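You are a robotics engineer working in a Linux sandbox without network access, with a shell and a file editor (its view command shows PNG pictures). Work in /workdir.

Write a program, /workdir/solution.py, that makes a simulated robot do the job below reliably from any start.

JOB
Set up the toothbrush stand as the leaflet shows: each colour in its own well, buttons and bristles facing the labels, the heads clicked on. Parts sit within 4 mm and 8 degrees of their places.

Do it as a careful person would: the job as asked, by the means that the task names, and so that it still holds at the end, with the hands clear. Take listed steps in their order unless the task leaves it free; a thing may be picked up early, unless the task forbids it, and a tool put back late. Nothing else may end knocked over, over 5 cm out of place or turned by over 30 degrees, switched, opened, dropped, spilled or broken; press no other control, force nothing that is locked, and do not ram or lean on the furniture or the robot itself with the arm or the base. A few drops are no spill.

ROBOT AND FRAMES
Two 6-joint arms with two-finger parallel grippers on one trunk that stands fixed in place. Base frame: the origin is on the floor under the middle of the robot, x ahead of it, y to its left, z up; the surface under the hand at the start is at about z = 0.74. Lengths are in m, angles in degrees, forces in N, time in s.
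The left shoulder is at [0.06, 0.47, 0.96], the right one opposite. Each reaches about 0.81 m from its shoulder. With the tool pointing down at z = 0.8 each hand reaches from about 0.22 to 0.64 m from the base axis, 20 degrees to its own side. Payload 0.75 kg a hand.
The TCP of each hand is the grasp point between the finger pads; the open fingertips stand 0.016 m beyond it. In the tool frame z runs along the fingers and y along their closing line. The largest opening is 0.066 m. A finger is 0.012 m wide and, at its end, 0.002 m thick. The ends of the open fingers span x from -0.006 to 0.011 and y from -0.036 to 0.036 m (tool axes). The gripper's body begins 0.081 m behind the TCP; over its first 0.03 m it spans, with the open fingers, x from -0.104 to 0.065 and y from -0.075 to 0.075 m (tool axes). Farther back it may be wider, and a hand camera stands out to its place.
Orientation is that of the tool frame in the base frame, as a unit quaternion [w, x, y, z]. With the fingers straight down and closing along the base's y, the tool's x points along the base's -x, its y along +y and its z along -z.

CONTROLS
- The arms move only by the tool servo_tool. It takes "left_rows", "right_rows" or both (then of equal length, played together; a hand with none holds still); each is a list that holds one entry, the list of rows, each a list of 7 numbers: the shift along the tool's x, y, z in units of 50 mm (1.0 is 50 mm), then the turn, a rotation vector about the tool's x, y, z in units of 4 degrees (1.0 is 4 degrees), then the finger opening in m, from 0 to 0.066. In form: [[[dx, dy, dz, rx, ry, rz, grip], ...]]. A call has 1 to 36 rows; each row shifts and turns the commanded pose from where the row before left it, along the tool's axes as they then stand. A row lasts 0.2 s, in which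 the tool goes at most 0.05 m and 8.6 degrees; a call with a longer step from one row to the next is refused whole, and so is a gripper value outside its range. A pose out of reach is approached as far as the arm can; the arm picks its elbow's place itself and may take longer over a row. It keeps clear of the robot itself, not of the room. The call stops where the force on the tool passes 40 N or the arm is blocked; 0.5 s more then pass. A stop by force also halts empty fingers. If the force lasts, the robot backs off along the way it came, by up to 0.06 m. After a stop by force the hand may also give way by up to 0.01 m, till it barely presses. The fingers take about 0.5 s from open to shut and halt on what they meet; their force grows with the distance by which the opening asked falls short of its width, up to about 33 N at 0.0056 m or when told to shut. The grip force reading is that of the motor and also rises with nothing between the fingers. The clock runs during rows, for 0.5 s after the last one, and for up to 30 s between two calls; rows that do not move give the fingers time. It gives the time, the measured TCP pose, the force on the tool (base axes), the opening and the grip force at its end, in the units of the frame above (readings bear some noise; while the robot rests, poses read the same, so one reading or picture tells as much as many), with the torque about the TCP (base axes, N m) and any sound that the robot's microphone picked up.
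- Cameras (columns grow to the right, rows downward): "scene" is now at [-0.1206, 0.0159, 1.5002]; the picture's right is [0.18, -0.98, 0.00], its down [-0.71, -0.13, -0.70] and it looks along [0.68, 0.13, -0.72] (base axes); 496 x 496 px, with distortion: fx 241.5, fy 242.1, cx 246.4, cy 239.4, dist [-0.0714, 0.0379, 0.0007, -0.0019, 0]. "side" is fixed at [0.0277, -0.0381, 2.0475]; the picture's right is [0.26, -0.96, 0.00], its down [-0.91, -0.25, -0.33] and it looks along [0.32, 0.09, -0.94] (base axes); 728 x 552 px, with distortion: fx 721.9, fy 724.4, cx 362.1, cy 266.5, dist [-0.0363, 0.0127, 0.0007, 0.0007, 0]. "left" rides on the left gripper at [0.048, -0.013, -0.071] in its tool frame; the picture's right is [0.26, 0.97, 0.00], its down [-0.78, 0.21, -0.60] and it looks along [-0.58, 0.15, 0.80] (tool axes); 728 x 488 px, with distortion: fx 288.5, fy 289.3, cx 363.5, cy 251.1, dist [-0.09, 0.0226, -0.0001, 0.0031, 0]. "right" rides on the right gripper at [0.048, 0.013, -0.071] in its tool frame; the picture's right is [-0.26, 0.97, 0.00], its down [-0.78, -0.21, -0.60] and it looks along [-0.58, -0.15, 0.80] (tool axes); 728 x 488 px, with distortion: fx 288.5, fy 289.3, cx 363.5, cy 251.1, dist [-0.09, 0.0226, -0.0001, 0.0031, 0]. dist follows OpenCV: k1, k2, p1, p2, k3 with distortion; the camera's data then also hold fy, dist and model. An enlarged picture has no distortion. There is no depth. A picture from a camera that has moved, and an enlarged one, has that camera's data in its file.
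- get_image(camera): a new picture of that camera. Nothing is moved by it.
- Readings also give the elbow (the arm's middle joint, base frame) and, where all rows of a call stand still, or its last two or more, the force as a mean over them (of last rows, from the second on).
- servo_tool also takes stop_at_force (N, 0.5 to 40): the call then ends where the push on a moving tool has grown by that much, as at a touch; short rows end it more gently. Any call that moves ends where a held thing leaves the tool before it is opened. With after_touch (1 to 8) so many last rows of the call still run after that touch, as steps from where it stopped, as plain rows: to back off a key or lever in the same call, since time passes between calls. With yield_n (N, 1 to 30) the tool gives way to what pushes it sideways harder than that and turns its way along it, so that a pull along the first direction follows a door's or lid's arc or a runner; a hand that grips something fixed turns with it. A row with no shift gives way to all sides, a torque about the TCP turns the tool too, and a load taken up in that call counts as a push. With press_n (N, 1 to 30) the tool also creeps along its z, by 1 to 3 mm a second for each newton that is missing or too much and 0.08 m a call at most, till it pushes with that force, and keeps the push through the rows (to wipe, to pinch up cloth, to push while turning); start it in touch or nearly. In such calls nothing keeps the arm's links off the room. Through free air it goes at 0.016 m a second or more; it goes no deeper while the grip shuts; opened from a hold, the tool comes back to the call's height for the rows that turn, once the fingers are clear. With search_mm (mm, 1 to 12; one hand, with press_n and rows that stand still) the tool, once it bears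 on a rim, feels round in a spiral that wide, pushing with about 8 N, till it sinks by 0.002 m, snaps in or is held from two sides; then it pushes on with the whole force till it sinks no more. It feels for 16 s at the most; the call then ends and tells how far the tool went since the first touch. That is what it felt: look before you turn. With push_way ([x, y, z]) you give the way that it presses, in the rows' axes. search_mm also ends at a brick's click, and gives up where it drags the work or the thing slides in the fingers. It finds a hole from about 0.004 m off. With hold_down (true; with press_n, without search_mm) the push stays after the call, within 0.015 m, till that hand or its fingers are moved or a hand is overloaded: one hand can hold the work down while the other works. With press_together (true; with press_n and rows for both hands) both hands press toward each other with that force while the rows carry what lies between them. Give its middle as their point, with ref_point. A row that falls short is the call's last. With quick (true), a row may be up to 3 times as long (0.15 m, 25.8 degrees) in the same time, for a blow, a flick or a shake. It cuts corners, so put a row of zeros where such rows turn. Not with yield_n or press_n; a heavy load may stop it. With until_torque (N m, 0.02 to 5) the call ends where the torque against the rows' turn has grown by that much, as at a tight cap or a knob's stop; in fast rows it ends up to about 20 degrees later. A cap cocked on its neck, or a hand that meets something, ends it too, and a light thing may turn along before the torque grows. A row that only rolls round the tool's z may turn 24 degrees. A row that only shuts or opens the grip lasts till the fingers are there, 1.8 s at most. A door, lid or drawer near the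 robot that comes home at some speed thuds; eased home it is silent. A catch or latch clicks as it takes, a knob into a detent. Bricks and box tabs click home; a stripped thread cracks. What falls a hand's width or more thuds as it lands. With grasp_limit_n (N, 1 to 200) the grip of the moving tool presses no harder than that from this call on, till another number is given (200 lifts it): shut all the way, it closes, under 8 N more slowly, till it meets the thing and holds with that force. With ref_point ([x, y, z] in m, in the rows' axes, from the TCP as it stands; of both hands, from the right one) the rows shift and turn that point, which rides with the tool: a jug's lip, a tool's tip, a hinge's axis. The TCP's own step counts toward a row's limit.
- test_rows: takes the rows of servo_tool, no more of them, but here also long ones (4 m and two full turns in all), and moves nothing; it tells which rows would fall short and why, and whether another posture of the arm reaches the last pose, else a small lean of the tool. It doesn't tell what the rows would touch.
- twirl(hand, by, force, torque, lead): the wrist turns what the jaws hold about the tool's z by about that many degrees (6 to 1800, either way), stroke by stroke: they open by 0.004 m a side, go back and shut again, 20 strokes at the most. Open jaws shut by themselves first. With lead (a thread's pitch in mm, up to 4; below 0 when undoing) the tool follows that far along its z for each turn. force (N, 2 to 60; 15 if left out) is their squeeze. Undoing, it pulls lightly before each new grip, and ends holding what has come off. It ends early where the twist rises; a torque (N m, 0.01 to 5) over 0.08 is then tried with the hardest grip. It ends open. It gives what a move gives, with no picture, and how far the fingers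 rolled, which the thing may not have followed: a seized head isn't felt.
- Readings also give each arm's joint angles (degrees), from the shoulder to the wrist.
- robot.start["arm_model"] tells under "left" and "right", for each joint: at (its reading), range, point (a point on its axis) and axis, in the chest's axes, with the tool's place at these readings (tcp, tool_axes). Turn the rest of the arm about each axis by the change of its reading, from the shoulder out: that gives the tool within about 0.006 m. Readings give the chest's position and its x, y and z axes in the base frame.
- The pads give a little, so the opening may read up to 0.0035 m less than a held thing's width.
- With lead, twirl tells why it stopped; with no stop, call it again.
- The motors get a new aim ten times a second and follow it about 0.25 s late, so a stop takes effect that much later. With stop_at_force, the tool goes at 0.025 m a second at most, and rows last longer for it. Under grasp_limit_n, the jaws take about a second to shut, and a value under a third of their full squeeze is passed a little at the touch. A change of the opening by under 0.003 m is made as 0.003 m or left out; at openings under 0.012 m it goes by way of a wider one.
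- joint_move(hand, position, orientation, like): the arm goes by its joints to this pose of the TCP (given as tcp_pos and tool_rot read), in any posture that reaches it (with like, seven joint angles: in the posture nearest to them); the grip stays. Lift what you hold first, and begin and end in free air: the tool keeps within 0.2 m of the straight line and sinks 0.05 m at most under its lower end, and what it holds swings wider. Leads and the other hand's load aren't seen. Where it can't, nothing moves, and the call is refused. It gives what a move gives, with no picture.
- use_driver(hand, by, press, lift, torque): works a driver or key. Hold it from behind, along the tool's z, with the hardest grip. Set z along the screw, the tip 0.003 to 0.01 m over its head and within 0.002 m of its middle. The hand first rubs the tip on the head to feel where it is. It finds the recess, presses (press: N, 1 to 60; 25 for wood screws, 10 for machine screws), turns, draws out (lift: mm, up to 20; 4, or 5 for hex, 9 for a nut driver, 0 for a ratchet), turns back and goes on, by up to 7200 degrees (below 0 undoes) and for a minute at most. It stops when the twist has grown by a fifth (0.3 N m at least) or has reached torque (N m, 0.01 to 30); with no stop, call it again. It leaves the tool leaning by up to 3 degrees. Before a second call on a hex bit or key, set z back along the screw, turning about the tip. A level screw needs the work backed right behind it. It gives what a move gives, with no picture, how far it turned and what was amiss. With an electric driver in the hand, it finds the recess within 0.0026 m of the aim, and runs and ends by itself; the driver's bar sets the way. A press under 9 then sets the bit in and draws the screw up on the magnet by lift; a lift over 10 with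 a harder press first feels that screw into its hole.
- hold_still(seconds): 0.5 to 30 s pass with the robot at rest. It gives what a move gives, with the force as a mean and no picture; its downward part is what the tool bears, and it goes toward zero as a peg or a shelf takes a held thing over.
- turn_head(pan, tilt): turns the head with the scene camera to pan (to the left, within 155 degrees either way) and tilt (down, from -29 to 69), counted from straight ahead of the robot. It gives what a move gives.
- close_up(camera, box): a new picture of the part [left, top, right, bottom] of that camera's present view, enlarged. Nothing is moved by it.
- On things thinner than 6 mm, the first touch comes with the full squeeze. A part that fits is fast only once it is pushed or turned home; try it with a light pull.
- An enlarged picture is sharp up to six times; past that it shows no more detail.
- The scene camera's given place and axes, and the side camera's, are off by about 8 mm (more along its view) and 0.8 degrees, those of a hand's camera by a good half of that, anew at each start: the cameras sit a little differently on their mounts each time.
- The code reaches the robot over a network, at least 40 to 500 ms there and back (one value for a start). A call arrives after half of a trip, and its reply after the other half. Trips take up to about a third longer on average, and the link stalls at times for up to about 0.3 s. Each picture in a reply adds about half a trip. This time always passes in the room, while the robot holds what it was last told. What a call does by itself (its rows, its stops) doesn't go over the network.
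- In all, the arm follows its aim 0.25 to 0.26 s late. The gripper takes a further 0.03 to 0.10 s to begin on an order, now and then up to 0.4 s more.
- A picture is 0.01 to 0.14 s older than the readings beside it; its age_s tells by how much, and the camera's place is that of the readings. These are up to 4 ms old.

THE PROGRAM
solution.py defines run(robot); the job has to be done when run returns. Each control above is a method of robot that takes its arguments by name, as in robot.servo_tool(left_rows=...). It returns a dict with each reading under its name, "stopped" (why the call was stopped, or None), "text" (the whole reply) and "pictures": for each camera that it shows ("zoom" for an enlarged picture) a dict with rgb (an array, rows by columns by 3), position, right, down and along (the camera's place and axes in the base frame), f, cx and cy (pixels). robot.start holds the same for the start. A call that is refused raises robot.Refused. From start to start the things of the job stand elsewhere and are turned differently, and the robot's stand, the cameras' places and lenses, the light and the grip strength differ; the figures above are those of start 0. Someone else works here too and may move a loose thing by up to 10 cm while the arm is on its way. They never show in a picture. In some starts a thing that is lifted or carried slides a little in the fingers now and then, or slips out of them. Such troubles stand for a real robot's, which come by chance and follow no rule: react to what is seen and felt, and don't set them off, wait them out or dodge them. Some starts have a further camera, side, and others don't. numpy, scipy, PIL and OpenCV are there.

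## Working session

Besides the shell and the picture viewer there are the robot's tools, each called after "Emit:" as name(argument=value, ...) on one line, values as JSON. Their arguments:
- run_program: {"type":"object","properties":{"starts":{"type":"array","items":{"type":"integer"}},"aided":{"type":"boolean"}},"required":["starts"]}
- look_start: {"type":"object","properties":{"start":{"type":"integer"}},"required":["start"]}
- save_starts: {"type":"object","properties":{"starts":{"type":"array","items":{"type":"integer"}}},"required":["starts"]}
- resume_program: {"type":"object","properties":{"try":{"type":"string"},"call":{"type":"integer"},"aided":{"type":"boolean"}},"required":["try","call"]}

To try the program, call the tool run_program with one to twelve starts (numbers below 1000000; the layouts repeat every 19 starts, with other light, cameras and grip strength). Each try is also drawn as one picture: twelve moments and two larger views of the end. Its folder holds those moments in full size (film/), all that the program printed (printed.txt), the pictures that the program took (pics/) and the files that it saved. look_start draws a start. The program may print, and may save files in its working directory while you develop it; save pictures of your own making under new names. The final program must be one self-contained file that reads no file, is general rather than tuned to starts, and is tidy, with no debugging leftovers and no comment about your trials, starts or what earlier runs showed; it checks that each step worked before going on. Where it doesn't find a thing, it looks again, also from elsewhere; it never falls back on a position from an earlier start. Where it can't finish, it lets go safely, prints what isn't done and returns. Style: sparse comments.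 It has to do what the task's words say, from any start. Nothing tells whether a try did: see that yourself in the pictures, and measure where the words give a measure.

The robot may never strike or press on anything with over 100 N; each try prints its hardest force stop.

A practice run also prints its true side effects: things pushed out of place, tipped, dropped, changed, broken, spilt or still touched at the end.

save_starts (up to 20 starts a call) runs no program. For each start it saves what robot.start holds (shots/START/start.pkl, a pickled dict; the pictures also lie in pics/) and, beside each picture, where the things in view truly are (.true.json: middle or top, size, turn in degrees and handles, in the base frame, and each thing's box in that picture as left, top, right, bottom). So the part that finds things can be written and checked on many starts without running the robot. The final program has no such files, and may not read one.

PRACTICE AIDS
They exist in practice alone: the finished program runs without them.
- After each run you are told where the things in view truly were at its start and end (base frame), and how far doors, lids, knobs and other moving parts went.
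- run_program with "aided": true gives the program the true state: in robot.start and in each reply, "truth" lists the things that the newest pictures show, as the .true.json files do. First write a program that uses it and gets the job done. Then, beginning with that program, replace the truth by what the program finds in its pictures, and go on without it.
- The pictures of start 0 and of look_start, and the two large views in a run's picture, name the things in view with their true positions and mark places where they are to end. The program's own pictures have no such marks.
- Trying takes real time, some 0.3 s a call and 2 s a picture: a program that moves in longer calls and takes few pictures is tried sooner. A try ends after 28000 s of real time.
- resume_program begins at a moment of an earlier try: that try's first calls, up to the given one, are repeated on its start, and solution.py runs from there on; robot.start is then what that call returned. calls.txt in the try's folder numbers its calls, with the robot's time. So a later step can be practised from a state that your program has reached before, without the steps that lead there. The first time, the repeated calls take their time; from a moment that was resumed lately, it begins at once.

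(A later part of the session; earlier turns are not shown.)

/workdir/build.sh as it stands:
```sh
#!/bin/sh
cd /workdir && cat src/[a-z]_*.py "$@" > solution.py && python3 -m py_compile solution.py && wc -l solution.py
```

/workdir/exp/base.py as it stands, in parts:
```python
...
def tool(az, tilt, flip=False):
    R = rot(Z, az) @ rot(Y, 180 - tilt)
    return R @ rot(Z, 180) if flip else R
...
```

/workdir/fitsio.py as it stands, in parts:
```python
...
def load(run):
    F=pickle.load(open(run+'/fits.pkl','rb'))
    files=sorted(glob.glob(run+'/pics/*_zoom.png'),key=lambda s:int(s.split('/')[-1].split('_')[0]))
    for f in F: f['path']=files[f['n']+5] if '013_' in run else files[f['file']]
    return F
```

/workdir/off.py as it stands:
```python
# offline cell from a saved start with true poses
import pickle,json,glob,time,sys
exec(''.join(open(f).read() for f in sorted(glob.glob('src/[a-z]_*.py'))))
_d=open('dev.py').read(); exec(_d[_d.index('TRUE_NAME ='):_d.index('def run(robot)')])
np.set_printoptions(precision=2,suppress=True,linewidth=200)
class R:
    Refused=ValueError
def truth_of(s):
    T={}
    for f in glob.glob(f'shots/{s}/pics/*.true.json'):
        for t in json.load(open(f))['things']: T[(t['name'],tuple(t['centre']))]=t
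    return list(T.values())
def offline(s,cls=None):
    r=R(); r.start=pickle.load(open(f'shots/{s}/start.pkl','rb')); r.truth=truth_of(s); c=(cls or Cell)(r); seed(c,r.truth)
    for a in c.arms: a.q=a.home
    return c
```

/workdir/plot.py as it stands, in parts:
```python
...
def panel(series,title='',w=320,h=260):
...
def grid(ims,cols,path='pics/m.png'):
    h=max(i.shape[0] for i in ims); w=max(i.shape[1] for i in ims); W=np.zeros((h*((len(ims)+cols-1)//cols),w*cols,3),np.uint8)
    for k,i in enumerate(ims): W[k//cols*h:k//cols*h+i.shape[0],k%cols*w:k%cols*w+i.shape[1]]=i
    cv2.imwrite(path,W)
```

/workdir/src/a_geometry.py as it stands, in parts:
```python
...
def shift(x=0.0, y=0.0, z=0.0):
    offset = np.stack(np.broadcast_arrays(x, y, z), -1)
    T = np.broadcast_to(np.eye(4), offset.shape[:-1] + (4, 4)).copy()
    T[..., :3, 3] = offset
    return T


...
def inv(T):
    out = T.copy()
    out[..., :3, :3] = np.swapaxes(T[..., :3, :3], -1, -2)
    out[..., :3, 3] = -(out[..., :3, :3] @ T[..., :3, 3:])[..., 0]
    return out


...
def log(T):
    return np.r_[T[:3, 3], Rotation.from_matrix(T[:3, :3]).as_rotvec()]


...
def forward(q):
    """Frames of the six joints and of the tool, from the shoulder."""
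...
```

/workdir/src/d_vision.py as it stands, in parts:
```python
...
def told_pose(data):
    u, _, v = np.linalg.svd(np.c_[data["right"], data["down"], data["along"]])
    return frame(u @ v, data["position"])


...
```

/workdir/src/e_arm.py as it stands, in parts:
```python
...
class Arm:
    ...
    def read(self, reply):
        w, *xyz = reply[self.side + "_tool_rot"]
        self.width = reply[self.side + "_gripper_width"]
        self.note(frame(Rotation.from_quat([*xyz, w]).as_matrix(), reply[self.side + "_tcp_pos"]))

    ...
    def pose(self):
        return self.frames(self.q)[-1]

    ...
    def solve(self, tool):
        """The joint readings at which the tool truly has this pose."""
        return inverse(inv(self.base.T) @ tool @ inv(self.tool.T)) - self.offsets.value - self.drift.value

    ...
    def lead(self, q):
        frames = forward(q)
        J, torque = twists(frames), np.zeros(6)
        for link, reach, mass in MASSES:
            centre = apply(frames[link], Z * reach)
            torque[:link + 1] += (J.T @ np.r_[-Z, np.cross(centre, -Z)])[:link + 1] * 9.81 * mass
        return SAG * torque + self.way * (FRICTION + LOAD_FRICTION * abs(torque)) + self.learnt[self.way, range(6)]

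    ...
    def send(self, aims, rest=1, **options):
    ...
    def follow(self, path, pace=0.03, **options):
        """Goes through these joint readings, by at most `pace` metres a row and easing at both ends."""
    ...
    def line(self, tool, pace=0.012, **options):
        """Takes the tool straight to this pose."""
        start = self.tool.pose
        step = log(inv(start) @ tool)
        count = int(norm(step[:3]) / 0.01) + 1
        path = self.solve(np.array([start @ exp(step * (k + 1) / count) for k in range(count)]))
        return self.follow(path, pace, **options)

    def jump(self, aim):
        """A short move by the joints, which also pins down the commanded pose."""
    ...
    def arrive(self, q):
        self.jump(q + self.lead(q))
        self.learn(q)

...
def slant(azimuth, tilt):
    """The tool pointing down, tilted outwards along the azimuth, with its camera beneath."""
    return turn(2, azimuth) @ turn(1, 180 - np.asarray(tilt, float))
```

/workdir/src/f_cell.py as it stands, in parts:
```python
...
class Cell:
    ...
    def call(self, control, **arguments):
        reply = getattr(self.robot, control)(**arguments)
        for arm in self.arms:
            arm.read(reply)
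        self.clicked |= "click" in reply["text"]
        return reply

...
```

Emit:
run_program(starts=[0], aided=true)

```text
start 0: the program ran to its end; ended at 300 s after 196 calls; force stops 0; side effects: none; picture: runs/014_start0/film.png
truly, at the start (base frame, m): toothbrush stand middle [0.361, 0.069, 0.753], turned -67.0 degrees; pink brush handle middle [0.576, 0.253, 0.831], turned -60.0 degrees; pink ring middle [0.482, 0.138, 0.744], turned -134.0 degrees; brush hood middle [0.602, -0.142, 0.785], turned -1.0 degrees; blue brush handle middle [0.357, 0.442, 0.831], turned -138.0 degrees; blue ring middle [0.511, 0.052, 0.744], turned 4.0 degrees; brush hood middle [0.443, -0.1, 0.785], turned -41.0 degrees; green brush handle middle [0.364, 0.325, 0.831], turned -55.0 degrees; green ring middle [0.508, 0.189, 0.744], turned -84.0 degrees; brush hood middle [0.513, -0.231, 0.785], turned -9.0 degrees; sand timer middle [0.486, -0.011, 0.781], turned 127.0 degrees; brush head middle [0.308, -0.129, 0.786], turned -68.0 degrees; brush head middle [0.325, -0.171, 0.786], turned -68.0 degrees; brush head middle [0.341, -0.213, 0.786], turned -68.0 degrees; peg block middle [0.326, -0.171, 0.75], turned -68.0 degrees; toothbrush stand leaflet middle [0.744, 0.161, 0.873], turned -93.0 degrees
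truly, at the end (base frame, m): toothbrush stand middle [0.361, 0.069, 0.753], turned -67.0 degrees; pink brush handle middle [0.576, 0.253, 0.831], turned -60.0 degrees; pink ring middle [0.482, 0.138, 0.744], turned -134.0 degrees; brush hood middle [0.602, -0.142, 0.785], turned -1.0 degrees; blue brush handle middle [0.357, 0.442, 0.831], turned -138.0 degrees; blue ring middle [0.511, 0.052, 0.744], turned 4.0 degrees; brush hood middle [0.44, -0.114, 0.785], turned -50.0 degrees; green brush handle middle [0.375, 0.047, 0.837], turned -66.0 degrees; green ring middle [0.375, 0.047, 0.9], turned -104.0 degrees; brush hood middle [0.513, -0.231, 0.785], turned -9.0 degrees; sand timer middle [0.412, -0.093, 0.752], turned -80.0 degrees; brush head middle [0.374, 0.047, 0.955], turned -66.0 degrees; brush head middle [0.324, -0.169, 0.786], turned -69.0 degrees; brush head middle [0.341, -0.211, 0.786], turned -69.0 degrees; peg block middle [0.325, -0.169, 0.75], turned -69.0 degrees; toothbrush stand leaflet middle [0.744, 0.161, 0.873], turned -93.0 degrees
 -0.81  0.23] [0.2  0.41 0.42 0.7  0.69 1.5 ] width 0.0218
   look left 30 handle:True/0.87/2/n141 ring:True/1.00/1/n25
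      sd [0.31 0.49 0.57 0.73 0.68 1.62] [ 0.37  1.41 47.45  0.11 -0.24  0.48]
   look scene 31 handle:True/0.95/4/n158 ring:None
      sd [0.3  0.49 0.57 0.72 0.68 1.62] [ 0.34  1.39 47.49  0.1  -0.26  0.24]
   look right 32 handle:True/0.92/2/n62 ring:True/1.00/5/n32
      sd [0.25 0.25 0.21 0.58 0.55 1.62] [ 0.43  0.02 45.43 -0.16  0.14  0.18]
   in hand [-3.    0.05 -0.63  0.19 -0.63  0.19]
   h 36 [ 0.31 -0.83 35.98  0.12 -0.11 -0.32] [ 3.  -2.9  4.8] 
   h 26 [-0.73  0.3  26.09  0.03  0.19 -0.01] [ 1.6 -3.2  5.8] 
   h 12 [-0.26  0.06 11.95 -0.12  0.16  0.11] [ 1.6 -4.2  5. ] 
   h 6 [ 0.08  0.47  7.04 -0.13  0.15  0.07] [ 2.2 -3.4  5.3] 
   h 3 [-0.24  0.05  4.24 -0.14  0.14  0.04] [ 3.1 -3.1  5.2] 
   h 1 [ 0.22  0.11  2.04 -0.05  0.01  0.01] [ 2.  -2.8  6.3] 
   look right 33 ring:True/1.00/2/n28
   look left 34 ring:True/1.00/3/n36
   look scene 35 handle:True/0.98/3/n125 ring:True/0.78/2/n18
   seated [ 0.13  0.5   0.24  0.05 -0.13  0.07] [ 0.8  1.   0.7 -0.8] [([0.746, 0.928], 0, -66.0), ([0.896, 0.905], 0, -101.0)]
head left 35 0.1 call 164
   look left 36 head:True/0.95/2/n103
   look left 37 head:True/0.85/2/n103
   before closing [-0.02  0.04 -0.02  0.04  0.2   0.02]
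   width 0.0125 force 32.9
   look left 38 head:True/0.84/1/n89
   in hand [ 0.19 -0.02 -0.1  -0.51 -0.95 -0.19] [0.44 0.25 0.17 0.36 0.56 0.84] width 0.0125
   look left 39 handle:True/0.83/1/n63 head:True/0.82/1/n88
      sd [0.51 0.31 0.44 0.34 0.57 0.78] [ 0.03 -1.39 37.14 -0.29  0.96 -0.61]
   look scene 40 handle:True/0.95/3/n148 head:True/0.86/1/n22
      sd [0.41 0.29 0.36 0.29 0.39 0.73] [ 0.13 -1.37 37.04 -0.18  0.66 -0.69]
   look right 41 handle:True/0.88/3/n64 head:True/0.91/3/n86
      sd [0.3  0.26 0.25 0.25 0.32 0.69] [-1.1  -0.21 37.91 -0.39  0.95 -0.84]
   in hand [ 0.12 -0.01 -0.19 -0.08  0.12  0.36]
   h 27 [-0.56 -0.2  26.05  0.24  0.07  0.03] [ 2.5 -1.7  5.3] 
   h 20 [-1.09  0.43 18.12  0.03  0.26  0.09] [-0.4  0.   5.2] 
   h 14 [ 0.07  0.71 15.55  0.11 -0.27  0.09] [-0.1  0.3  7.2] 
   h 8 [ 2.07 -0.01 14.21  0.27 -1.23 -0.12] [-2.   0.1  7.4] 
   look right 42 head:True/0.89/2/n87
   look left 43 head:False/0.39/2/n93
   look scene 44 handle:True/0.96/4/n129 head:False/0.40/4/n92
   seated [0. 0. 0. 0. 0. 0.] [  1.5  -0.2 -13.6  -0.7] [([0.746, 0.928], 0, -66.0), ([0.896, 0.905], 0, -104.0), ([0.919, 0.991], 2, -66.0)]
real 275 cpu 9
```

```bash
cd /workdir && cat runs/014_start0/printed.txt | cut -c1-220 | head -70
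```

```text
   look left 0 stand:True/0.94/2/n172
   look left 1 stand:True/0.85/16/n165
   look left 2 stand:True/0.84/8/n172
   look left 3 stand:True/0.85/6/n172
   look right 4 stand:True/0.96/4/n159
   look right 5 stand:True/0.85/11/n172
   look right 6 stand:True/1.00/7/n172
   look right 7 stand:True/0.85/4/n172
   look scene 8 stand:True/0.99/6/n172 block:True/0.95/1/n61 timer:True/0.82/4/n114
timer left 25 0.0 call 40
   look left 9 timer:True/0.94/11/n112
   look left 10 timer:True/0.96/5/n112
   before closing [ 0.11 -0.17 -0.09 -0.04  0.2  -0.12]
   width 0.0228 force 12.3
   look left 11 timer:True/0.84/1/n104
   in hand [-1.11  0.09 -0.3  -0.65 -0.12  0.26] [0.42 0.34 0.3  0.31 0.33 1.48] width 0.0228
   look left 12 stand:True/0.90/2/n42 timer:True/0.86/0/n103
      sd [0.38 0.26 0.47 0.26 0.3  1.57] [ 0.39  1.91 33.62 -0.05  0.02 -0.32]
   look scene 13 stand:True/0.83/4/n144 timer:True/0.90/3/n42
      sd [0.29 0.24 0.42 0.25 0.28 1.57] [ 0.71  1.83 33.94 -0.09 -0.07 -0.29]
   look right 14 stand:True/0.92/8/n106 timer:True/0.86/15/n98
      sd [0.26 0.21 0.24 0.21 0.23 1.57] [ 1.76  2.66 35.7  -0.08 -0.05 -0.35]
   in hand [-1.09  0.08 -0.7  -0.6   0.14  0.23]
  REFUSED 67 joint_move it found no way there; nothing moved
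   h 24 [ 1.62  1.45 23.38  0.08 -0.25 -0.44] [ 2.3 -1.9  5.4] 
   h 16 [-1.38  0.85 20.02  0.17  0.46  0.05] [-2.1  1.2  7.8] 
   look right 15 timer:False/0.43/13/n102
   look left 16 timer:False/0.08/1/n88
   look scene 17 stand:True/0.85/1/n167 timer:False/0.05/0/n63
   seated [0. 0. 0. 0. 0. 0.] [ -16.2   91.9    8.  -162. ] []
green handle left 20 0.0 call 75
   look left 18 handle:True/0.90/7/n163
   look left 19 handle:True/0.92/5/n159
   before closing [-0.3  -0.22 -0.44 -0.28  0.02  0.11]
   width 0.0267 force 32.6
   look left 20 handle:True/0.90/1/n154
   in hand [-0.52  0.06  0.45  0.16  0.24 -0.1 ] [0.55 0.54 0.3  0.25 0.25 0.46] width 0.0267
   look left 21 stand:True/0.98/1/n63 handle:True/0.89/0/n154
      sd [0.44 0.4  0.57 0.2  0.21 0.38] [-0.22 -2.12 33.57 -0.38  0.04  0.13]
   look scene 22 stand:True/0.85/1/n167 handle:True/0.97/4/n117
      sd [0.3  0.35 0.46 0.18 0.18 0.32] [-0.12 -2.11 33.49 -0.4   0.09  0.53]
   look right 23 stand:True/1.00/4/n111 handle:True/0.96/5/n102
      sd [0.32 0.31 0.3  0.16 0.16 0.32] [ 0.96 -2.02 34.53 -0.37  0.07  0.53]
   in hand [-0.51  0.1   0.17  0.03  0.26 -0.58]
   h 24 [-0.5   0.8  24.07  0.13  0.12  0.09] [ 1.8 -1.3  4.6] 
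   h 16 [-0.02 -0.31 16.33 -0.17 -0.15  0.21] [ 1.3 -2.4  5.3] 
   h 10 [ 0.31  0.08 10.65 -0.03 -0.15  0.18] [ 2.1 -2.1  3. ] 
   h 6 [ 0.77 -0.11  6.84 -0.03 -0.14  0.04] [ 2.2 -1.3  4.8] 
   h 3 [ 0.36 -0.31  3.94 -0.02 -0.13 -0.13] [ 1.4 -2.7  4.7] 
   h 0 [ 0.78  0.07  0.83 -0.03 -0.13 -0.15] [ 4.7 -6.3  7. ] 
   look right 24 handle:True/0.97/2/n87
   look left 25 handle:True/0.90/0/n143
   look scene 26 stand:True/0.85/1/n167 handle:True/0.98/5/n122
   seated [ 0.27  0.15  0.76 -0.23 -0.06 -0.19] [ 1.   0.8  0.7 -1.2] [([0.746, 0.928], 0, -66.0)]
green ring left 15 0.0 call 120
   look left 27 ring:True/0.95/1/n38
   look left 28 ring:True/0.95/0/n38
   before closing [ 1.5  -0.12  1.22 -0.02  0.29 -0.1 ]
   width 0.0218 force 10.0
   look left 29 ring:True/0.89/1/n27
   in hand [-3.15  0.14 -0.52  0.   -0.81  0.23] [0.2  0.41 0.42 0.7  0.69 1.5 ] width 0.0218
   look left 30 handle:True/0.87/2/n141 ring:True/1.00/1/n25
      sd [0.31 0.49 0.57 0.73 0.68 1.62] [ 0.37  1.41 47.45  0.11 -0.24  0.48]
   look scene 31 handle:True/0.95/4/n158 ring:None
      sd [0.3  0.49 0.57 0.72 0.68 1.62] [ 0.34  1.39 47.49  0.1  -0.26  0.24]
   look right 32 handle:True/0.92/2/n62 ring:True/1.00/5/n32
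      sd [0.25 0.25 0.21 0.58 0.55 1.62] [ 0.43  0.02 45.43 -0.16  0.14  0.18]
   in hand [-3.    0.05 -0.63  0.19 -0.63  0.19]
   h 36 [ 0.31 -0.83 35.98  0.12 -0.11 -0.32] [ 3.  -2.9  4.8] 
   h 26 [-0.73  0.3  26.09  0.03  0.19 -0.01] [ 1.6 -3.2  5.8] 
```

View /workdir/runs/014_start0/film.png

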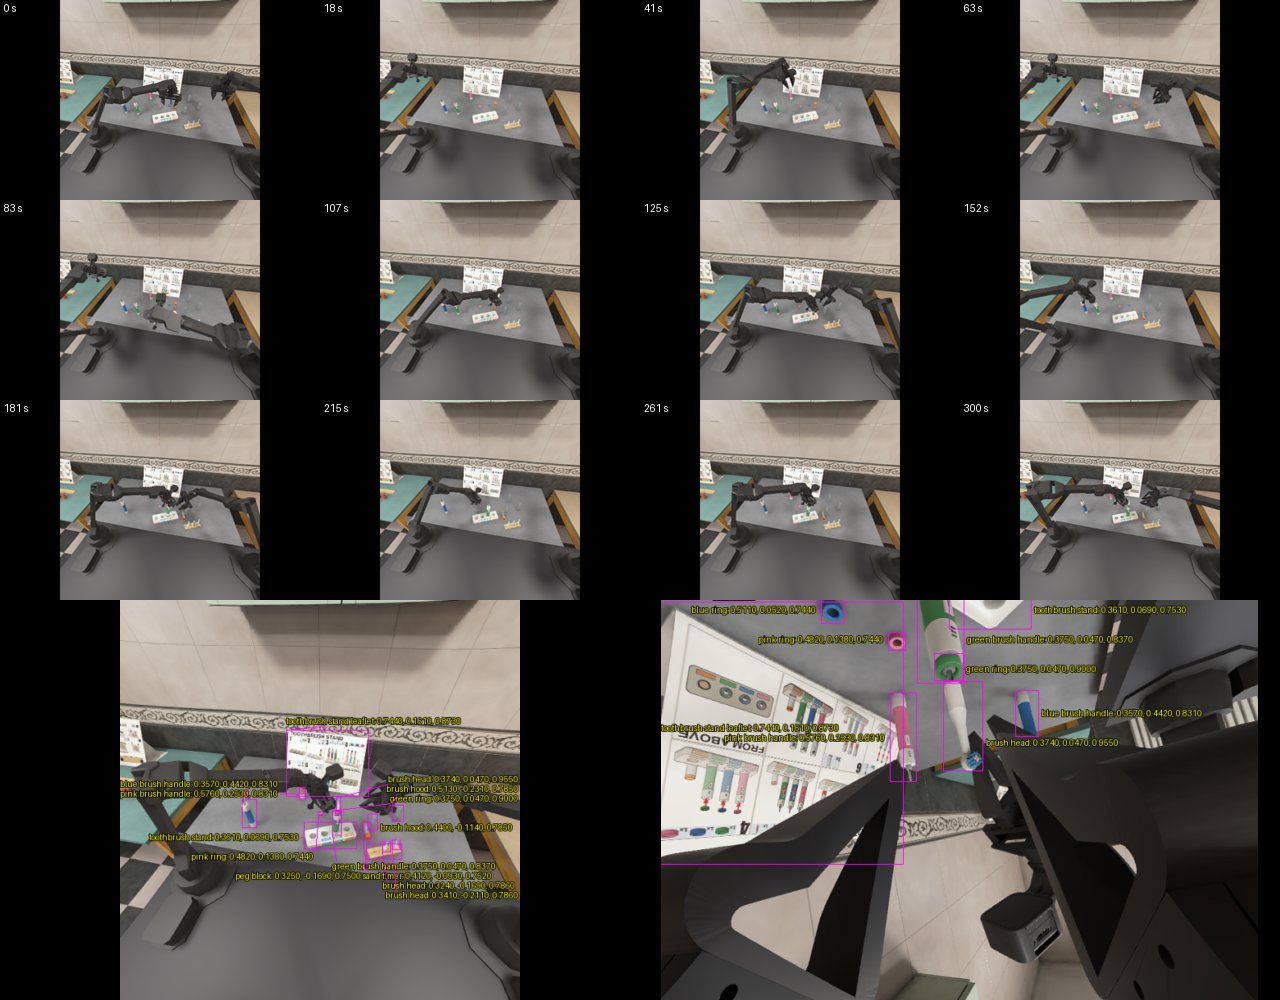

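```bash
cd /workdir
sed -i 's/^STIFFNESS = .*/STIFFNESS = np.array([43, 265, 227, 78, 37, 10.4])/' src/e_arm.py
cat > exp/x3.py <<'EOF'
LOG = []
_call = Cell.call
def logged(self, control, **kw):
    r = _call(self, control, **kw); return r
def begin(cell):
    for arm in cell.arms:
        up = shift(z=1.12 - arm.tool.pose[2, 3]) @ arm.tool.pose
        arm.line(shift(*(arm.mount[:3, 3] - up[:3, 3]) * [.15, .15, 0]) @ up, .03)
    for arm in cell.arms:
        arm.follow([arm.home]); arm.arrive(arm.home)
def experiment(cell):
    begin(cell); arm = cell.arms[0]
    def rec(tag): LOG.append((tag, cell.robot.time, arm.aim.copy(), arm.q.copy()))
    for pos, az, tilt in (((.42, .1, 1.0), -40, 25), ((.55, .05, 1.0), -20, 45), ((.35, .15, 1.0), -90, 30)):
        q0 = arm.solve(shift(*pos) @ slant(az, tilt)); arm.follow([q0]); arm.way[:] = 0
        centre = q0 + arm.lead(q0); rec('new')
        amp = np.array([.6, 1.6, 1., .8, .8, .8])
        for u in [0, .25, .5, .75, 1, 1, 1, .75, .5, .25, 0, -.25, -.5, -.75, -1, -1, -1, -.75, -.5, -.25, 0, .25, .5, .75, 1, .2, .2, .2, .2]:
            arm.jump(centre + amp * u); rec('jump')
        cell.call('hold_still', seconds=3); rec('hold')
        cell.call('hold_still', seconds=6); rec('hold')
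        for u in [0, .25, .5, .75, 1, 1, 1, .75, .5, .25, 0, -.25, -.5, -.75, -1, -1, -1, -.75, -.5, -.25, 0, .25, .5, .75, 1]:
            arm.send([centre + amp * u]); rec('rows')
    pickle.dump(LOG, open('log.pkl', 'wb'))
EOF
./build.sh dev.py exp/x3.py
```

```text
1230 solution.py
```

Emit:
run_program(starts=[0,5])

```text
start 0: the program ran to its end; ended at 203 s after 177 calls; force stops 0; side effects: none; picture: runs/015_start0/film.png
truly, at the start (base frame, m): toothbrush stand middle [0.361, 0.069, 0.753], turned -67.0 degrees; pink brush handle middle [0.576, 0.253, 0.831], turned -60.0 degrees; pink ring middle [0.482, 0.138, 0.744], turned -134.0 degrees; brush hood middle [0.602, -0.142, 0.785], turned -1.0 degrees; blue brush handle middle [0.357, 0.442, 0.831], turned -138.0 degrees; blue ring middle [0.511, 0.052, 0.744], turned 4.0 degrees; brush hood middle [0.443, -0.1, 0.785], turned -41.0 degrees; green brush handle middle [0.364, 0.325, 0.831], turned -55.0 degrees; green ring middle [0.508, 0.189, 0.744], turned -84.0 degrees; brush hood middle [0.513, -0.231, 0.785], turned -9.0 degrees; sand timer middle [0.486, -0.011, 0.781], turned 127.0 degrees; brush head middle [0.308, -0.129, 0.786], turned -68.0 degrees; brush head middle [0.325, -0.171, 0.786], turned -68.0 degrees; brush head middle [0.341, -0.213, 0.786], turned -68.0 degrees; peg block middle [0.326, -0.171, 0.75], turned -68.0 degrees; toothbrush stand leaflet middle [0.744, 0.161, 0.873], turned -93.0 degrees
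truly, at the end (base frame, m): toothbrush stand middle [0.361, 0.069, 0.753], turned -67.0 degrees; pink brush handle middle [0.576, 0.253, 0.831], turned -60.0 degrees; pink ring middle [0.482, 0.138, 0.744], turned -134.0 degrees; brush hood middle [0.602, -0.142, 0.785], turned -1.0 degrees; blue brush handle middle [0.357, 0.442, 0.831], turned -138.0 degrees; blue ring middle [0.511, 0.052, 0.744], turned 4.0 degrees; brush hood middle [0.443, -0.1, 0.785], turned -41.0 degrees; green brush handle middle [0.364, 0.325, 0.831], turned -55.0 degrees; green ring middle [0.508, 0.189, 0.744], turned -84.0 degrees; brush hood middle [0.513, -0.231, 0.785], turned -9.0 degrees; sand timer middle [0.486, -0.011, 0.781], turned 127.0 degrees; brush head middle [0.308, -0.129, 0.786], turned -68.0 degrees; brush head middle [0.325, -0.171, 0.786], turned -68.0 degrees; brush head middle [0.341, -0.213, 0.786], turned -68.0 degrees; peg block middle [0.326, -0.171, 0.75], turned -68.0 degrees; toothbrush stand leaflet middle [0.744, 0.161, 0.873], turned -93.0 degrees
real 122 cpu 1

start 5: the program ran to its end; ended at 224 s after 177 calls; force stops 0; side effects: none; picture: runs/015_start5/film.png
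truly, at the start (base frame, m): toothbrush stand middle [0.467, 0.193, 0.753], turned 161.0 degrees; pink brush handle middle [0.516, 0.387, 0.831], turned -71.0 degrees; pink ring middle [0.409, 0.362, 0.744], turned -16.0 degrees; brush hood middle [0.457, -0.155, 0.785], turned 21.0 degrees; blue brush handle middle [0.487, 0.465, 0.831], turned -79.0 degrees; blue ring middle [0.282, 0.288, 0.744], turned 108.0 degrees; brush hood middle [0.656, 0.093, 0.785], turned -13.0 degrees; green brush handle middle [0.516, 0.303, 0.831], turned -81.0 degrees; green ring middle [0.569, 0.433, 0.744], turned -56.0 degrees; brush hood middle [0.574, -0.158, 0.785], turned -44.0 degrees; sand timer middle [0.512, 0.077, 0.781], turned 93.0 degrees; brush head middle [0.583, 0.032, 0.786], turned -95.0 degrees; brush head middle [0.579, -0.013, 0.786], turned -95.0 degrees; brush head middle [0.576, -0.057, 0.786], turned -95.0 degrees; peg block middle [0.58, -0.013, 0.75], turned -95.0 degrees
truly, at the end (base frame, m): toothbrush stand middle [0.467, 0.193, 0.753], turned 161.0 degrees; pink brush handle middle [0.516, 0.387, 0.831], turned -71.0 degrees; pink ring middle [0.409, 0.362, 0.744], turned -16.0 degrees; brush hood middle [0.457, -0.155, 0.785], turned 21.0 degrees; blue brush handle middle [0.487, 0.465, 0.831], turned -79.0 degrees; blue ring middle [0.282, 0.288, 0.744], turned 108.0 degrees; brush hood middle [0.656, 0.093, 0.785], turned -13.0 degrees; green brush handle middle [0.516, 0.303, 0.831], turned -81.0 degrees; green ring middle [0.569, 0.433, 0.744], turned -56.0 degrees; brush hood middle [0.574, -0.158, 0.785], turned -44.0 degrees; sand timer middle [0.512, 0.077, 0.781], turned 93.0 degrees; brush head middle [0.583, 0.032, 0.786],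 turned -95.0 degrees; brush head middle [0.579, -0.013, 0.786], turned -95.0 degrees; brush head middle [0.576, -0.057, 0.786], turned -95.0 degrees; peg block middle [0.58, -0.013, 0.75], turned -95.0 degrees
real 132 cpu 1
```

```bash
cd /workdir && cat > t6.py <<'EOF'
import pickle,numpy as np,plot,sys
np.set_printoptions(precision=2,suppress=True,linewidth=200)
ims=[]
for run in sys.argv[1:]:
    L=pickle.load(open(run+'/log.pkl','rb')); starts=[i for i,l in enumerate(L) if l[0]=='new']+[len(L)]
    for a,b in list(zip(starts,starts[1:]))[:2]:
        seg=L[a:b]; J=[l for l in seg if l[0] in('jump','hold')]; R=[l for l in seg if l[0]=='rows']; c=J[0][2]
        for j in range(6):
            ims.append(plot.panel([(np.array([l[2][j]-c[j] for l in S]),np.array([l[3][j]-c[j] for l in S]),1) for S in (J,R)],f'{run[-8:]} j{j} q={c[j]:.0f}',330,300))
plot.grid(ims,6)
EOF
python3 t6.py runs/015_start0 runs/015_start5
```

```text
(no output)
```

View /workdir/pics/m.png

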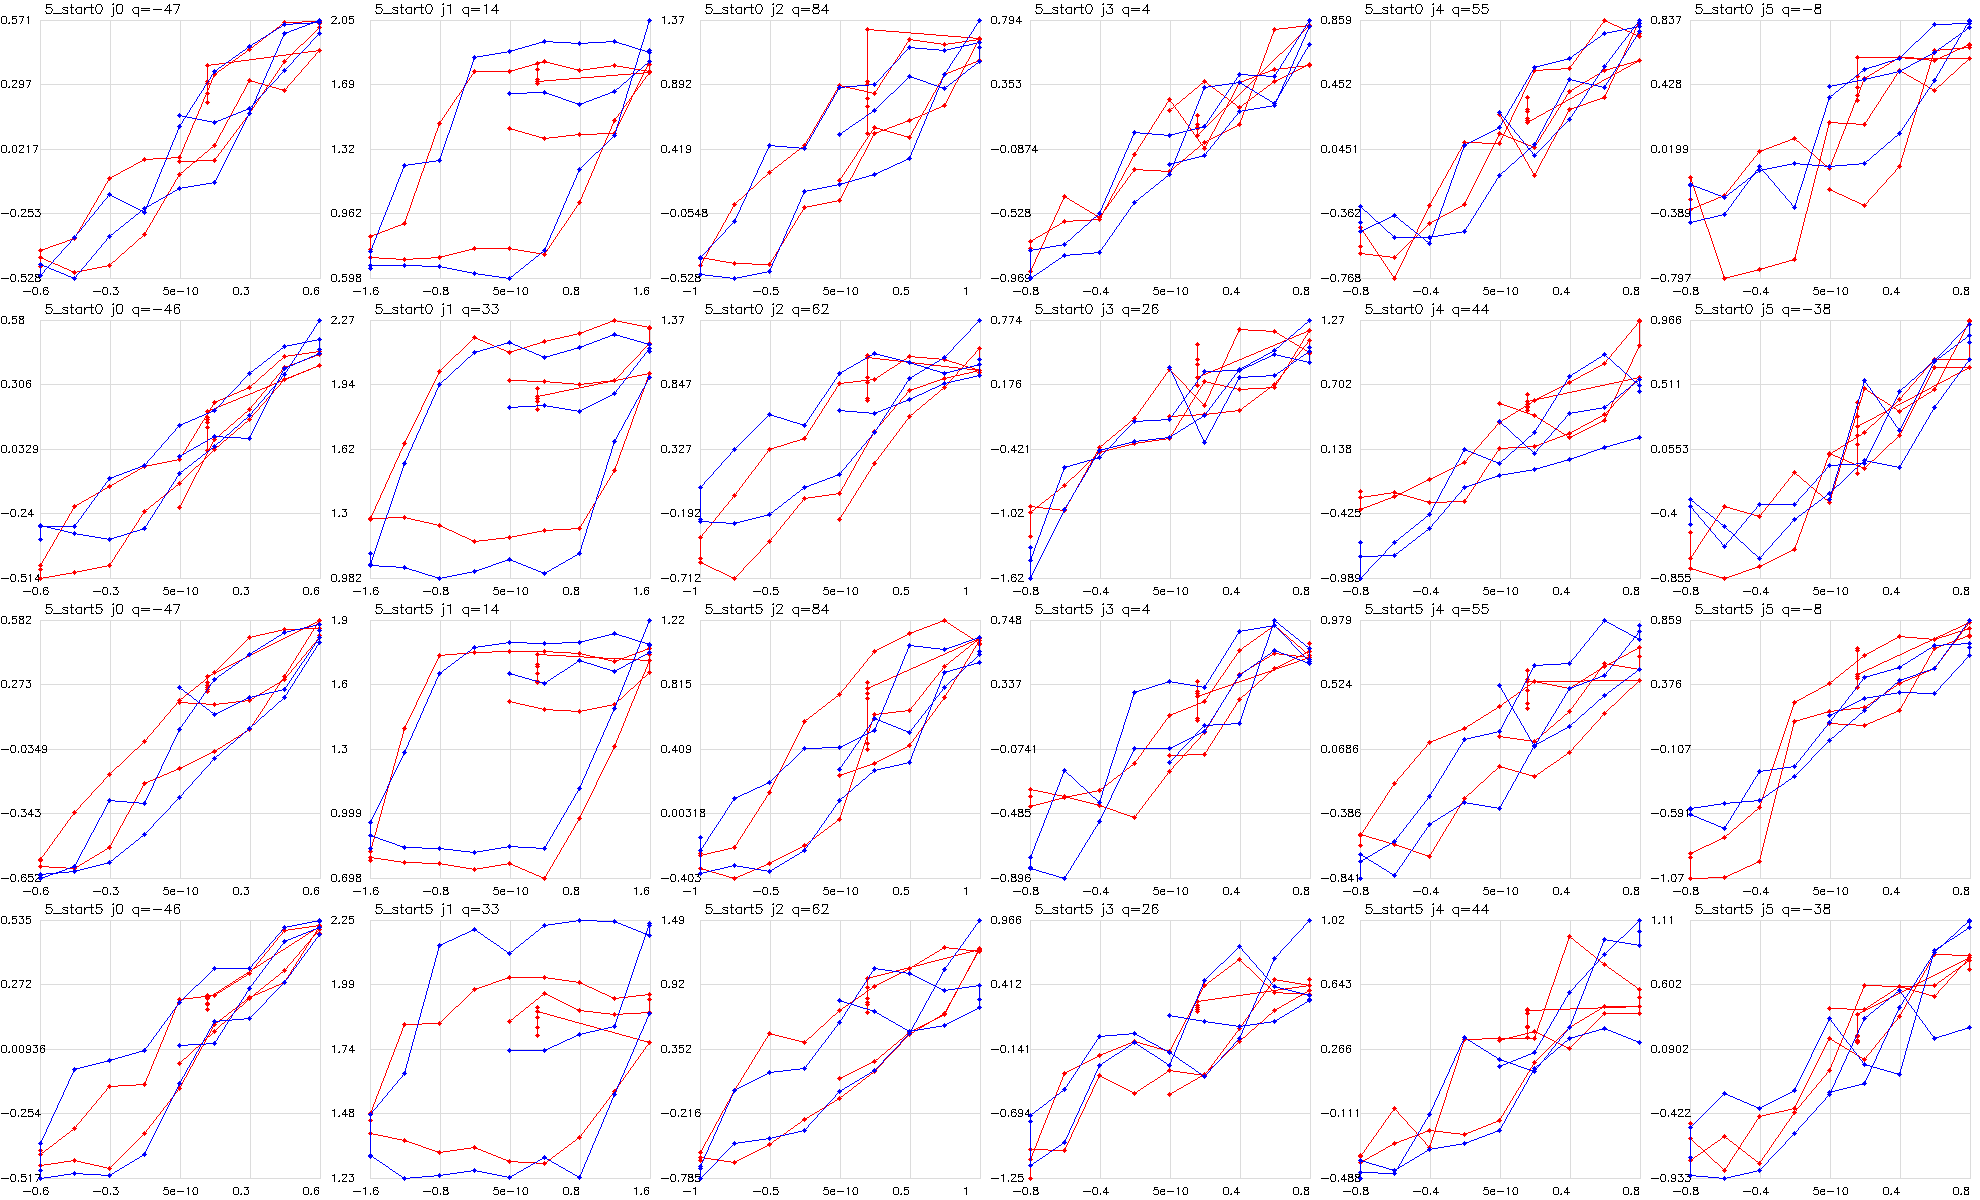

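```bash
cd /workdir && cat > t7.py <<'EOF'
exec(open('off.py').read())
from scipy.optimize import least_squares
st=pickle.load(open('shots/0/start.pkl','rb')); print(st['left_tcp_pos'],st['left_tool_rot'],st['left_joint angles'],{k:v for k,v in st['pictures']['left'].items() if k!='rgb'})
for run in ('runs/015_start0','runs/015_start5'):
    L=pickle.load(open(run+'/log.pkl','rb')); starts=[i for i,l in enumerate(L) if l[0]=='new']+[len(L)]
    for a,b in list(zip(starts,starts[1:])):
        seg=L[a:b]; A=np.array([l[2] for l in seg]); Q=np.array([l[3] for l in seg]); tag=np.array([l[0] for l in seg])
        def sim(p):
            q=Q[0].copy(); out=[]
            for x in A: q=np.clip(q,x+p[:6]-abs(p[6:]),x+p[:6]+abs(p[6:])); out.append(q)
            return np.array(out)
        p=least_squares(lambda p:(sim(p)-Q).ravel(),np.r_[(Q-A).mean(0),[.1,1,.3,.1,.1,.2]]).x; S=sim(p)
        E=np.array([log(inv(forward(s)[-1])@forward(q)[-1]) for s,q in zip(S,Q)]); E=np.c_[E[:,:3]*1e3,np.degrees(E[:,3:])]
        W=(forward(Q)[-1][:,:3,3]-forward(S)[-1][:,:3,3])*1e3
        print(run[-6:],'sag',p[:6],'fric',abs(p[6:]))
        for t in ('jump','rows'): print('    ',t,'joint sd',(Q-S)[tag==t].std(0),'tool sd',E[tag==t].std(0),'world',W[tag==t].std(0))
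        k=np.flatnonzero(tag=='hold'); print('     hold',Q[k]-Q[k-1], 'same cmd',(Q[[6,7,16,17,27,28,29]]-Q[[5,6,15,16,26,27,28]]).std(0))
EOF
python3 t7.py
```

```text
[0.3505, 0.0475, 0.9564] [-0.004, 0.001, 1.0, 0.006] [55.5, 33.9, 0.0, 59.9, 0.0, 87.2, 55.4] {'position': array([0.3 , 0.03, 1.03]), 'right': array([-0.25,  0.97,  0.01]), 'down': array([0.78, 0.2 , 0.59]), 'along': array([ 0.57,  0.16, -0.81]), 'f': 288.5, 'cx': 363.5, 'cy': 251.1, 'fy': 289.3, 'dist': array([-0.09,  0.02, -0.  ,  0.  ,  0.  ]), 'model': 'radial', 'age_s': 0.089}
start0 sag [ 0.02  1.24  0.41 -0.11  0.06  0.1 ] fric [0.11 1.05 0.25 0.05 0.12 0.23]
     jump joint sd [0.06 0.06 0.12 0.16 0.13 0.2 ] tool sd [0.63 0.42 0.49 0.11 0.14 0.15] world [0.35 0.48 0.67]
     rows joint sd [0.08 0.13 0.15 0.15 0.14 0.17] tool sd [0.83 0.56 1.09 0.12 0.19 0.13] world [0.44 0.6  1.28]
     hold [[-0.   -0.01 -0.18 -0.06  0.04  0.03]
 [-0.04 -0.01 -0.2  -0.02 -0.05  0.12]] same cmd [0.04 0.05 0.17 0.07 0.08 0.1 ]
start0 sag [-0.01  1.59  0.41 -0.16  0.11 -0.03] fric [0.12 1.16 0.31 0.09 0.17 0.07]
     jump joint sd [0.06 0.11 0.15 0.19 0.17 0.18] tool sd [0.98 0.47 0.87 0.12 0.17 0.14] world [0.4  0.48 1.25]
     rows joint sd [0.08 0.11 0.16 0.25 0.19 0.23] tool sd [1.09 0.57 1.07 0.15 0.15 0.12] world [0.44 0.52 1.48]
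     hold [[-0.01  0.01 -0.17  0.    0.02 -0.1 ]
 [-0.13 -0.06 -0.02  0.37 -0.02 -0.41]] same cmd [0.03 0.04 0.1  0.17 0.12 0.18]
start0 sag [0.03 1.05 0.37 0.15 0.09 0.02] fric [0.13 0.94 0.22 0.13 0.25 0.08]
     jump joint sd [0.08 0.1  0.13 0.17 0.16 0.18] tool sd [0.71 0.58 0.71 0.15 0.16 0.16] world [0.59 0.36 0.94]
     rows joint sd [0.07 0.07 0.14 0.14 0.13 0.13] tool sd [0.8  0.36 0.58 0.11 0.12 0.12] world [0.36 0.54 0.83]
     hold [[-0.03  0.04 -0.25  0.02  0.07 -0.1 ]
 [-0.05 -0.06 -0.16 -0.04 -0.02  0.01]] same cmd [0.06 0.11 0.09 0.06 0.13 0.09]
start5 sag [-0.02  1.29  0.34 -0.    0.08  0.05] fric [0.12 1.15 0.27 0.15 0.18 0.11]
     jump joint sd [0.08 0.06 0.1  0.13 0.13 0.22] tool sd [0.69 0.49 0.62 0.08 0.17 0.17] world [0.44 0.49 0.82]
     rows joint sd [0.11 0.07 0.14 0.18 0.18 0.1 ] tool sd [0.8  0.84 0.86 0.14 0.16 0.16] world [0.68 0.74 1.05]
     hold [[ 0.02  0.03 -0.31 -0.17  0.23  0.22]
 [-0.01 -0.07 -0.04  0.01 -0.14 -0.02]] same cmd [0.03 0.05 0.06 0.06 0.1  0.08]
start5 sag [ 0.01  1.65  0.29 -0.16  0.12  0.01] fric [0.12 1.28 0.28 0.18 0.18 0.04]
     jump joint sd [0.05 0.09 0.15 0.19 0.14 0.19] tool sd [0.84 0.45 0.64 0.12 0.14 0.12] world [0.33 0.47 1.  ]
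     rows joint sd [0.09 0.17 0.2  0.28 0.19 0.29] tool sd [1.31 0.78 1.47 0.13 0.21 0.13] world [0.48 0.71 1.94]
     hold [[-0.02 -0.04 -0.05  0.02 -0.1  -0.01]
 [ 0.02 -0.03 -0.08 -0.06 -0.06  0.05]] same cmd [0.03 0.04 0.06 0.13 0.06 0.14]
start5 sag [0.06 0.99 0.43 0.17 0.06 0.06] fric [0.13 0.91 0.32 0.16 0.22 0.06]
     jump joint sd [0.07 0.1  0.1  0.19 0.14 0.19] tool sd [0.67 0.42 0.57 0.16 0.17 0.14] world [0.43 0.46 0.74]
     rows joint sd [0.11 0.09 0.19 0.13 0.15 0.19] tool sd [1.17 0.77 0.64 0.19 0.14 0.14] world [0.77 0.93 0.96]
     hold [[-0.04 -0.06 -0.11 -0.06 -0.07  0.06]
 [-0.06 -0.06 -0.13 -0.02 -0.07 -0.08]] same cmd [0.04 0.05 0.11 0.1  0.1  0.09]
```

```bash
cd /workdir && cat > t8.py <<'EOF'
exec(open('off.py').read())
D=[];E=[];C=[]
for s in range(19):
    r=R(); r.start=pickle.load(open(f'shots/{s}/start.pkl','rb')); c=Cell(r)
    for a in c.arms:
        j=np.delete(r.start[a.side+'_joint angles'],2)*[-a.sign,1,1,-a.sign,1,-a.sign]; D.append(a.q-j)
        e=log(inv(forward(j)[-1])@forward(a.q)[-1]); E.append(np.r_[e[:3]*1e3,np.degrees(e[3:])])
        e=log(inv(a.mount@forward(j)[-1])@told_pose(r.start['pictures'][a.side])@inv(a.lens)); C.append(np.r_[e[:3]*1e3,np.degrees(e[3:])])
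for n,M in (('joint',D),('tool',E),('cam',C)): print(n,np.mean(M,0).round(3).tolist(),np.std(M,0).round(3).tolist())
print(np.array(E)[:8]); print(np.array(C)[:8]); print(r.start['pictures']['left']['along'].tolist(),r.start['pictures']['left']['position'].tolist(), r.start['left_elbow'])
EOF
python3 t8.py
```

```text
joint [0.002, -0.112, 0.144, -0.007, -0.077, 0.006] [0.041, 0.052, 0.076, 0.058, 0.069, 0.057]
tool [0.162, -0.001, -0.083, 0.015, -0.038, 0.004] [0.267, 0.416, 0.238, 0.068, 0.057, 0.068]
cam [0.202, -0.031, 0.246, 0.016, -0.038, 0.01] [0.764, 0.698, 0.454, 0.061, 0.048, 0.059]
[[ 0.06  0.27 -0.41  0.14 -0.11  0.01]
 [ 0.22 -0.41 -0.17  0.08 -0.02  0.07]
 [ 0.51  0.61  0.12  0.03 -0.05  0.01]
 [ 0.35  0.26 -0.2  -0.09  0.03 -0.02]
 [ 0.5   0.6   0.29  0.01  0.05 -0.1 ]
 [-0.02 -0.44  0.    0.06 -0.04 -0.01]
 [ 0.25  0.13 -0.36 -0.02 -0.09  0.01]
 [-0.3  -0.23  0.17  0.03 -0.12 -0.01]]
[[-0.6   0.72 -0.32  0.12 -0.03  0.05]
 [ 1.08 -0.78  0.25  0.07 -0.04  0.07]
 [ 0.23 -0.32  0.02 -0.03  0.01  0.11]
 [ 0.37  1.39  0.51 -0.05 -0.05  0.08]
 [ 1.01  0.23  0.07  0.04  0.05 -0.1 ]
 [-0.74 -0.75  0.39  0.08 -0.07 -0.1 ]
 [ 1.12 -0.12 -0.18  0.16 -0.15  0.01]
 [-0.98 -1.    0.7   0.12 -0.1   0.01]]
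[0.5706, 0.1589, -0.8057] [0.2721, 0.1407, 1.1372] [0.1311, 0.384, 1.245]
```

```bash
cd /workdir && cat > t9.py <<'EOF'
exec(open('off.py').read())
c=offline(0); a=c.arms[0]
for pos, az, tilt in (((.42, .1, 1.0), -40, 25), ((.55, .05, 1.0), -20, 45), ((.35, .15, 1.0), -90, 30)):
    q=a.solve(shift(*pos)@slant(az,tilt)); a.way[:]=0; m=a.lead(q); a.way[:]=1; print(-m,a.lead(q)-m)
EOF
python3 t9.py; awk '{if($4=="joint_move") printf "%.1f ", $2-p; p=$2}' runs/014_start0/calls.txt
```

```text
[-0.    1.07  0.39 -0.03  0.17 -0.  ] [0.15 1.03 0.35 0.15 0.2  0.25]
[-0.    1.38  0.41 -0.21  0.23 -0.  ] [0.15 1.19 0.35 0.15 0.2  0.25]
[-0.    0.82  0.38  0.26  0.09 -0.  ] [0.15 0.91 0.35 0.15 0.2  0.25]
0.8 0.8 0.8 0.7 0.7 0.8 0.8 0.8 0.8 0.7 0.8 0.8 0.8 0.9 0.8 0.7 0.8 1.0 1.1 0.7 1.0 0.8 0.8 0.7 0.8 0.8 0.8 0.9 0.8 0.8 0.8 0.7 0.8 0.8 0.8 0.9 0.8 0.7 1.0 0.9 0.8 0.8 0.8 0.8 0.9 0.8 0.9 0.8 0.9 0.8 0.8 0.8 0.8 0.8 0.7 0.8 0.9 0.8 0.8 0.8 0.8 0.8 0.8 0.9 0.8 0.8 0.8 1.0 0.8 
```

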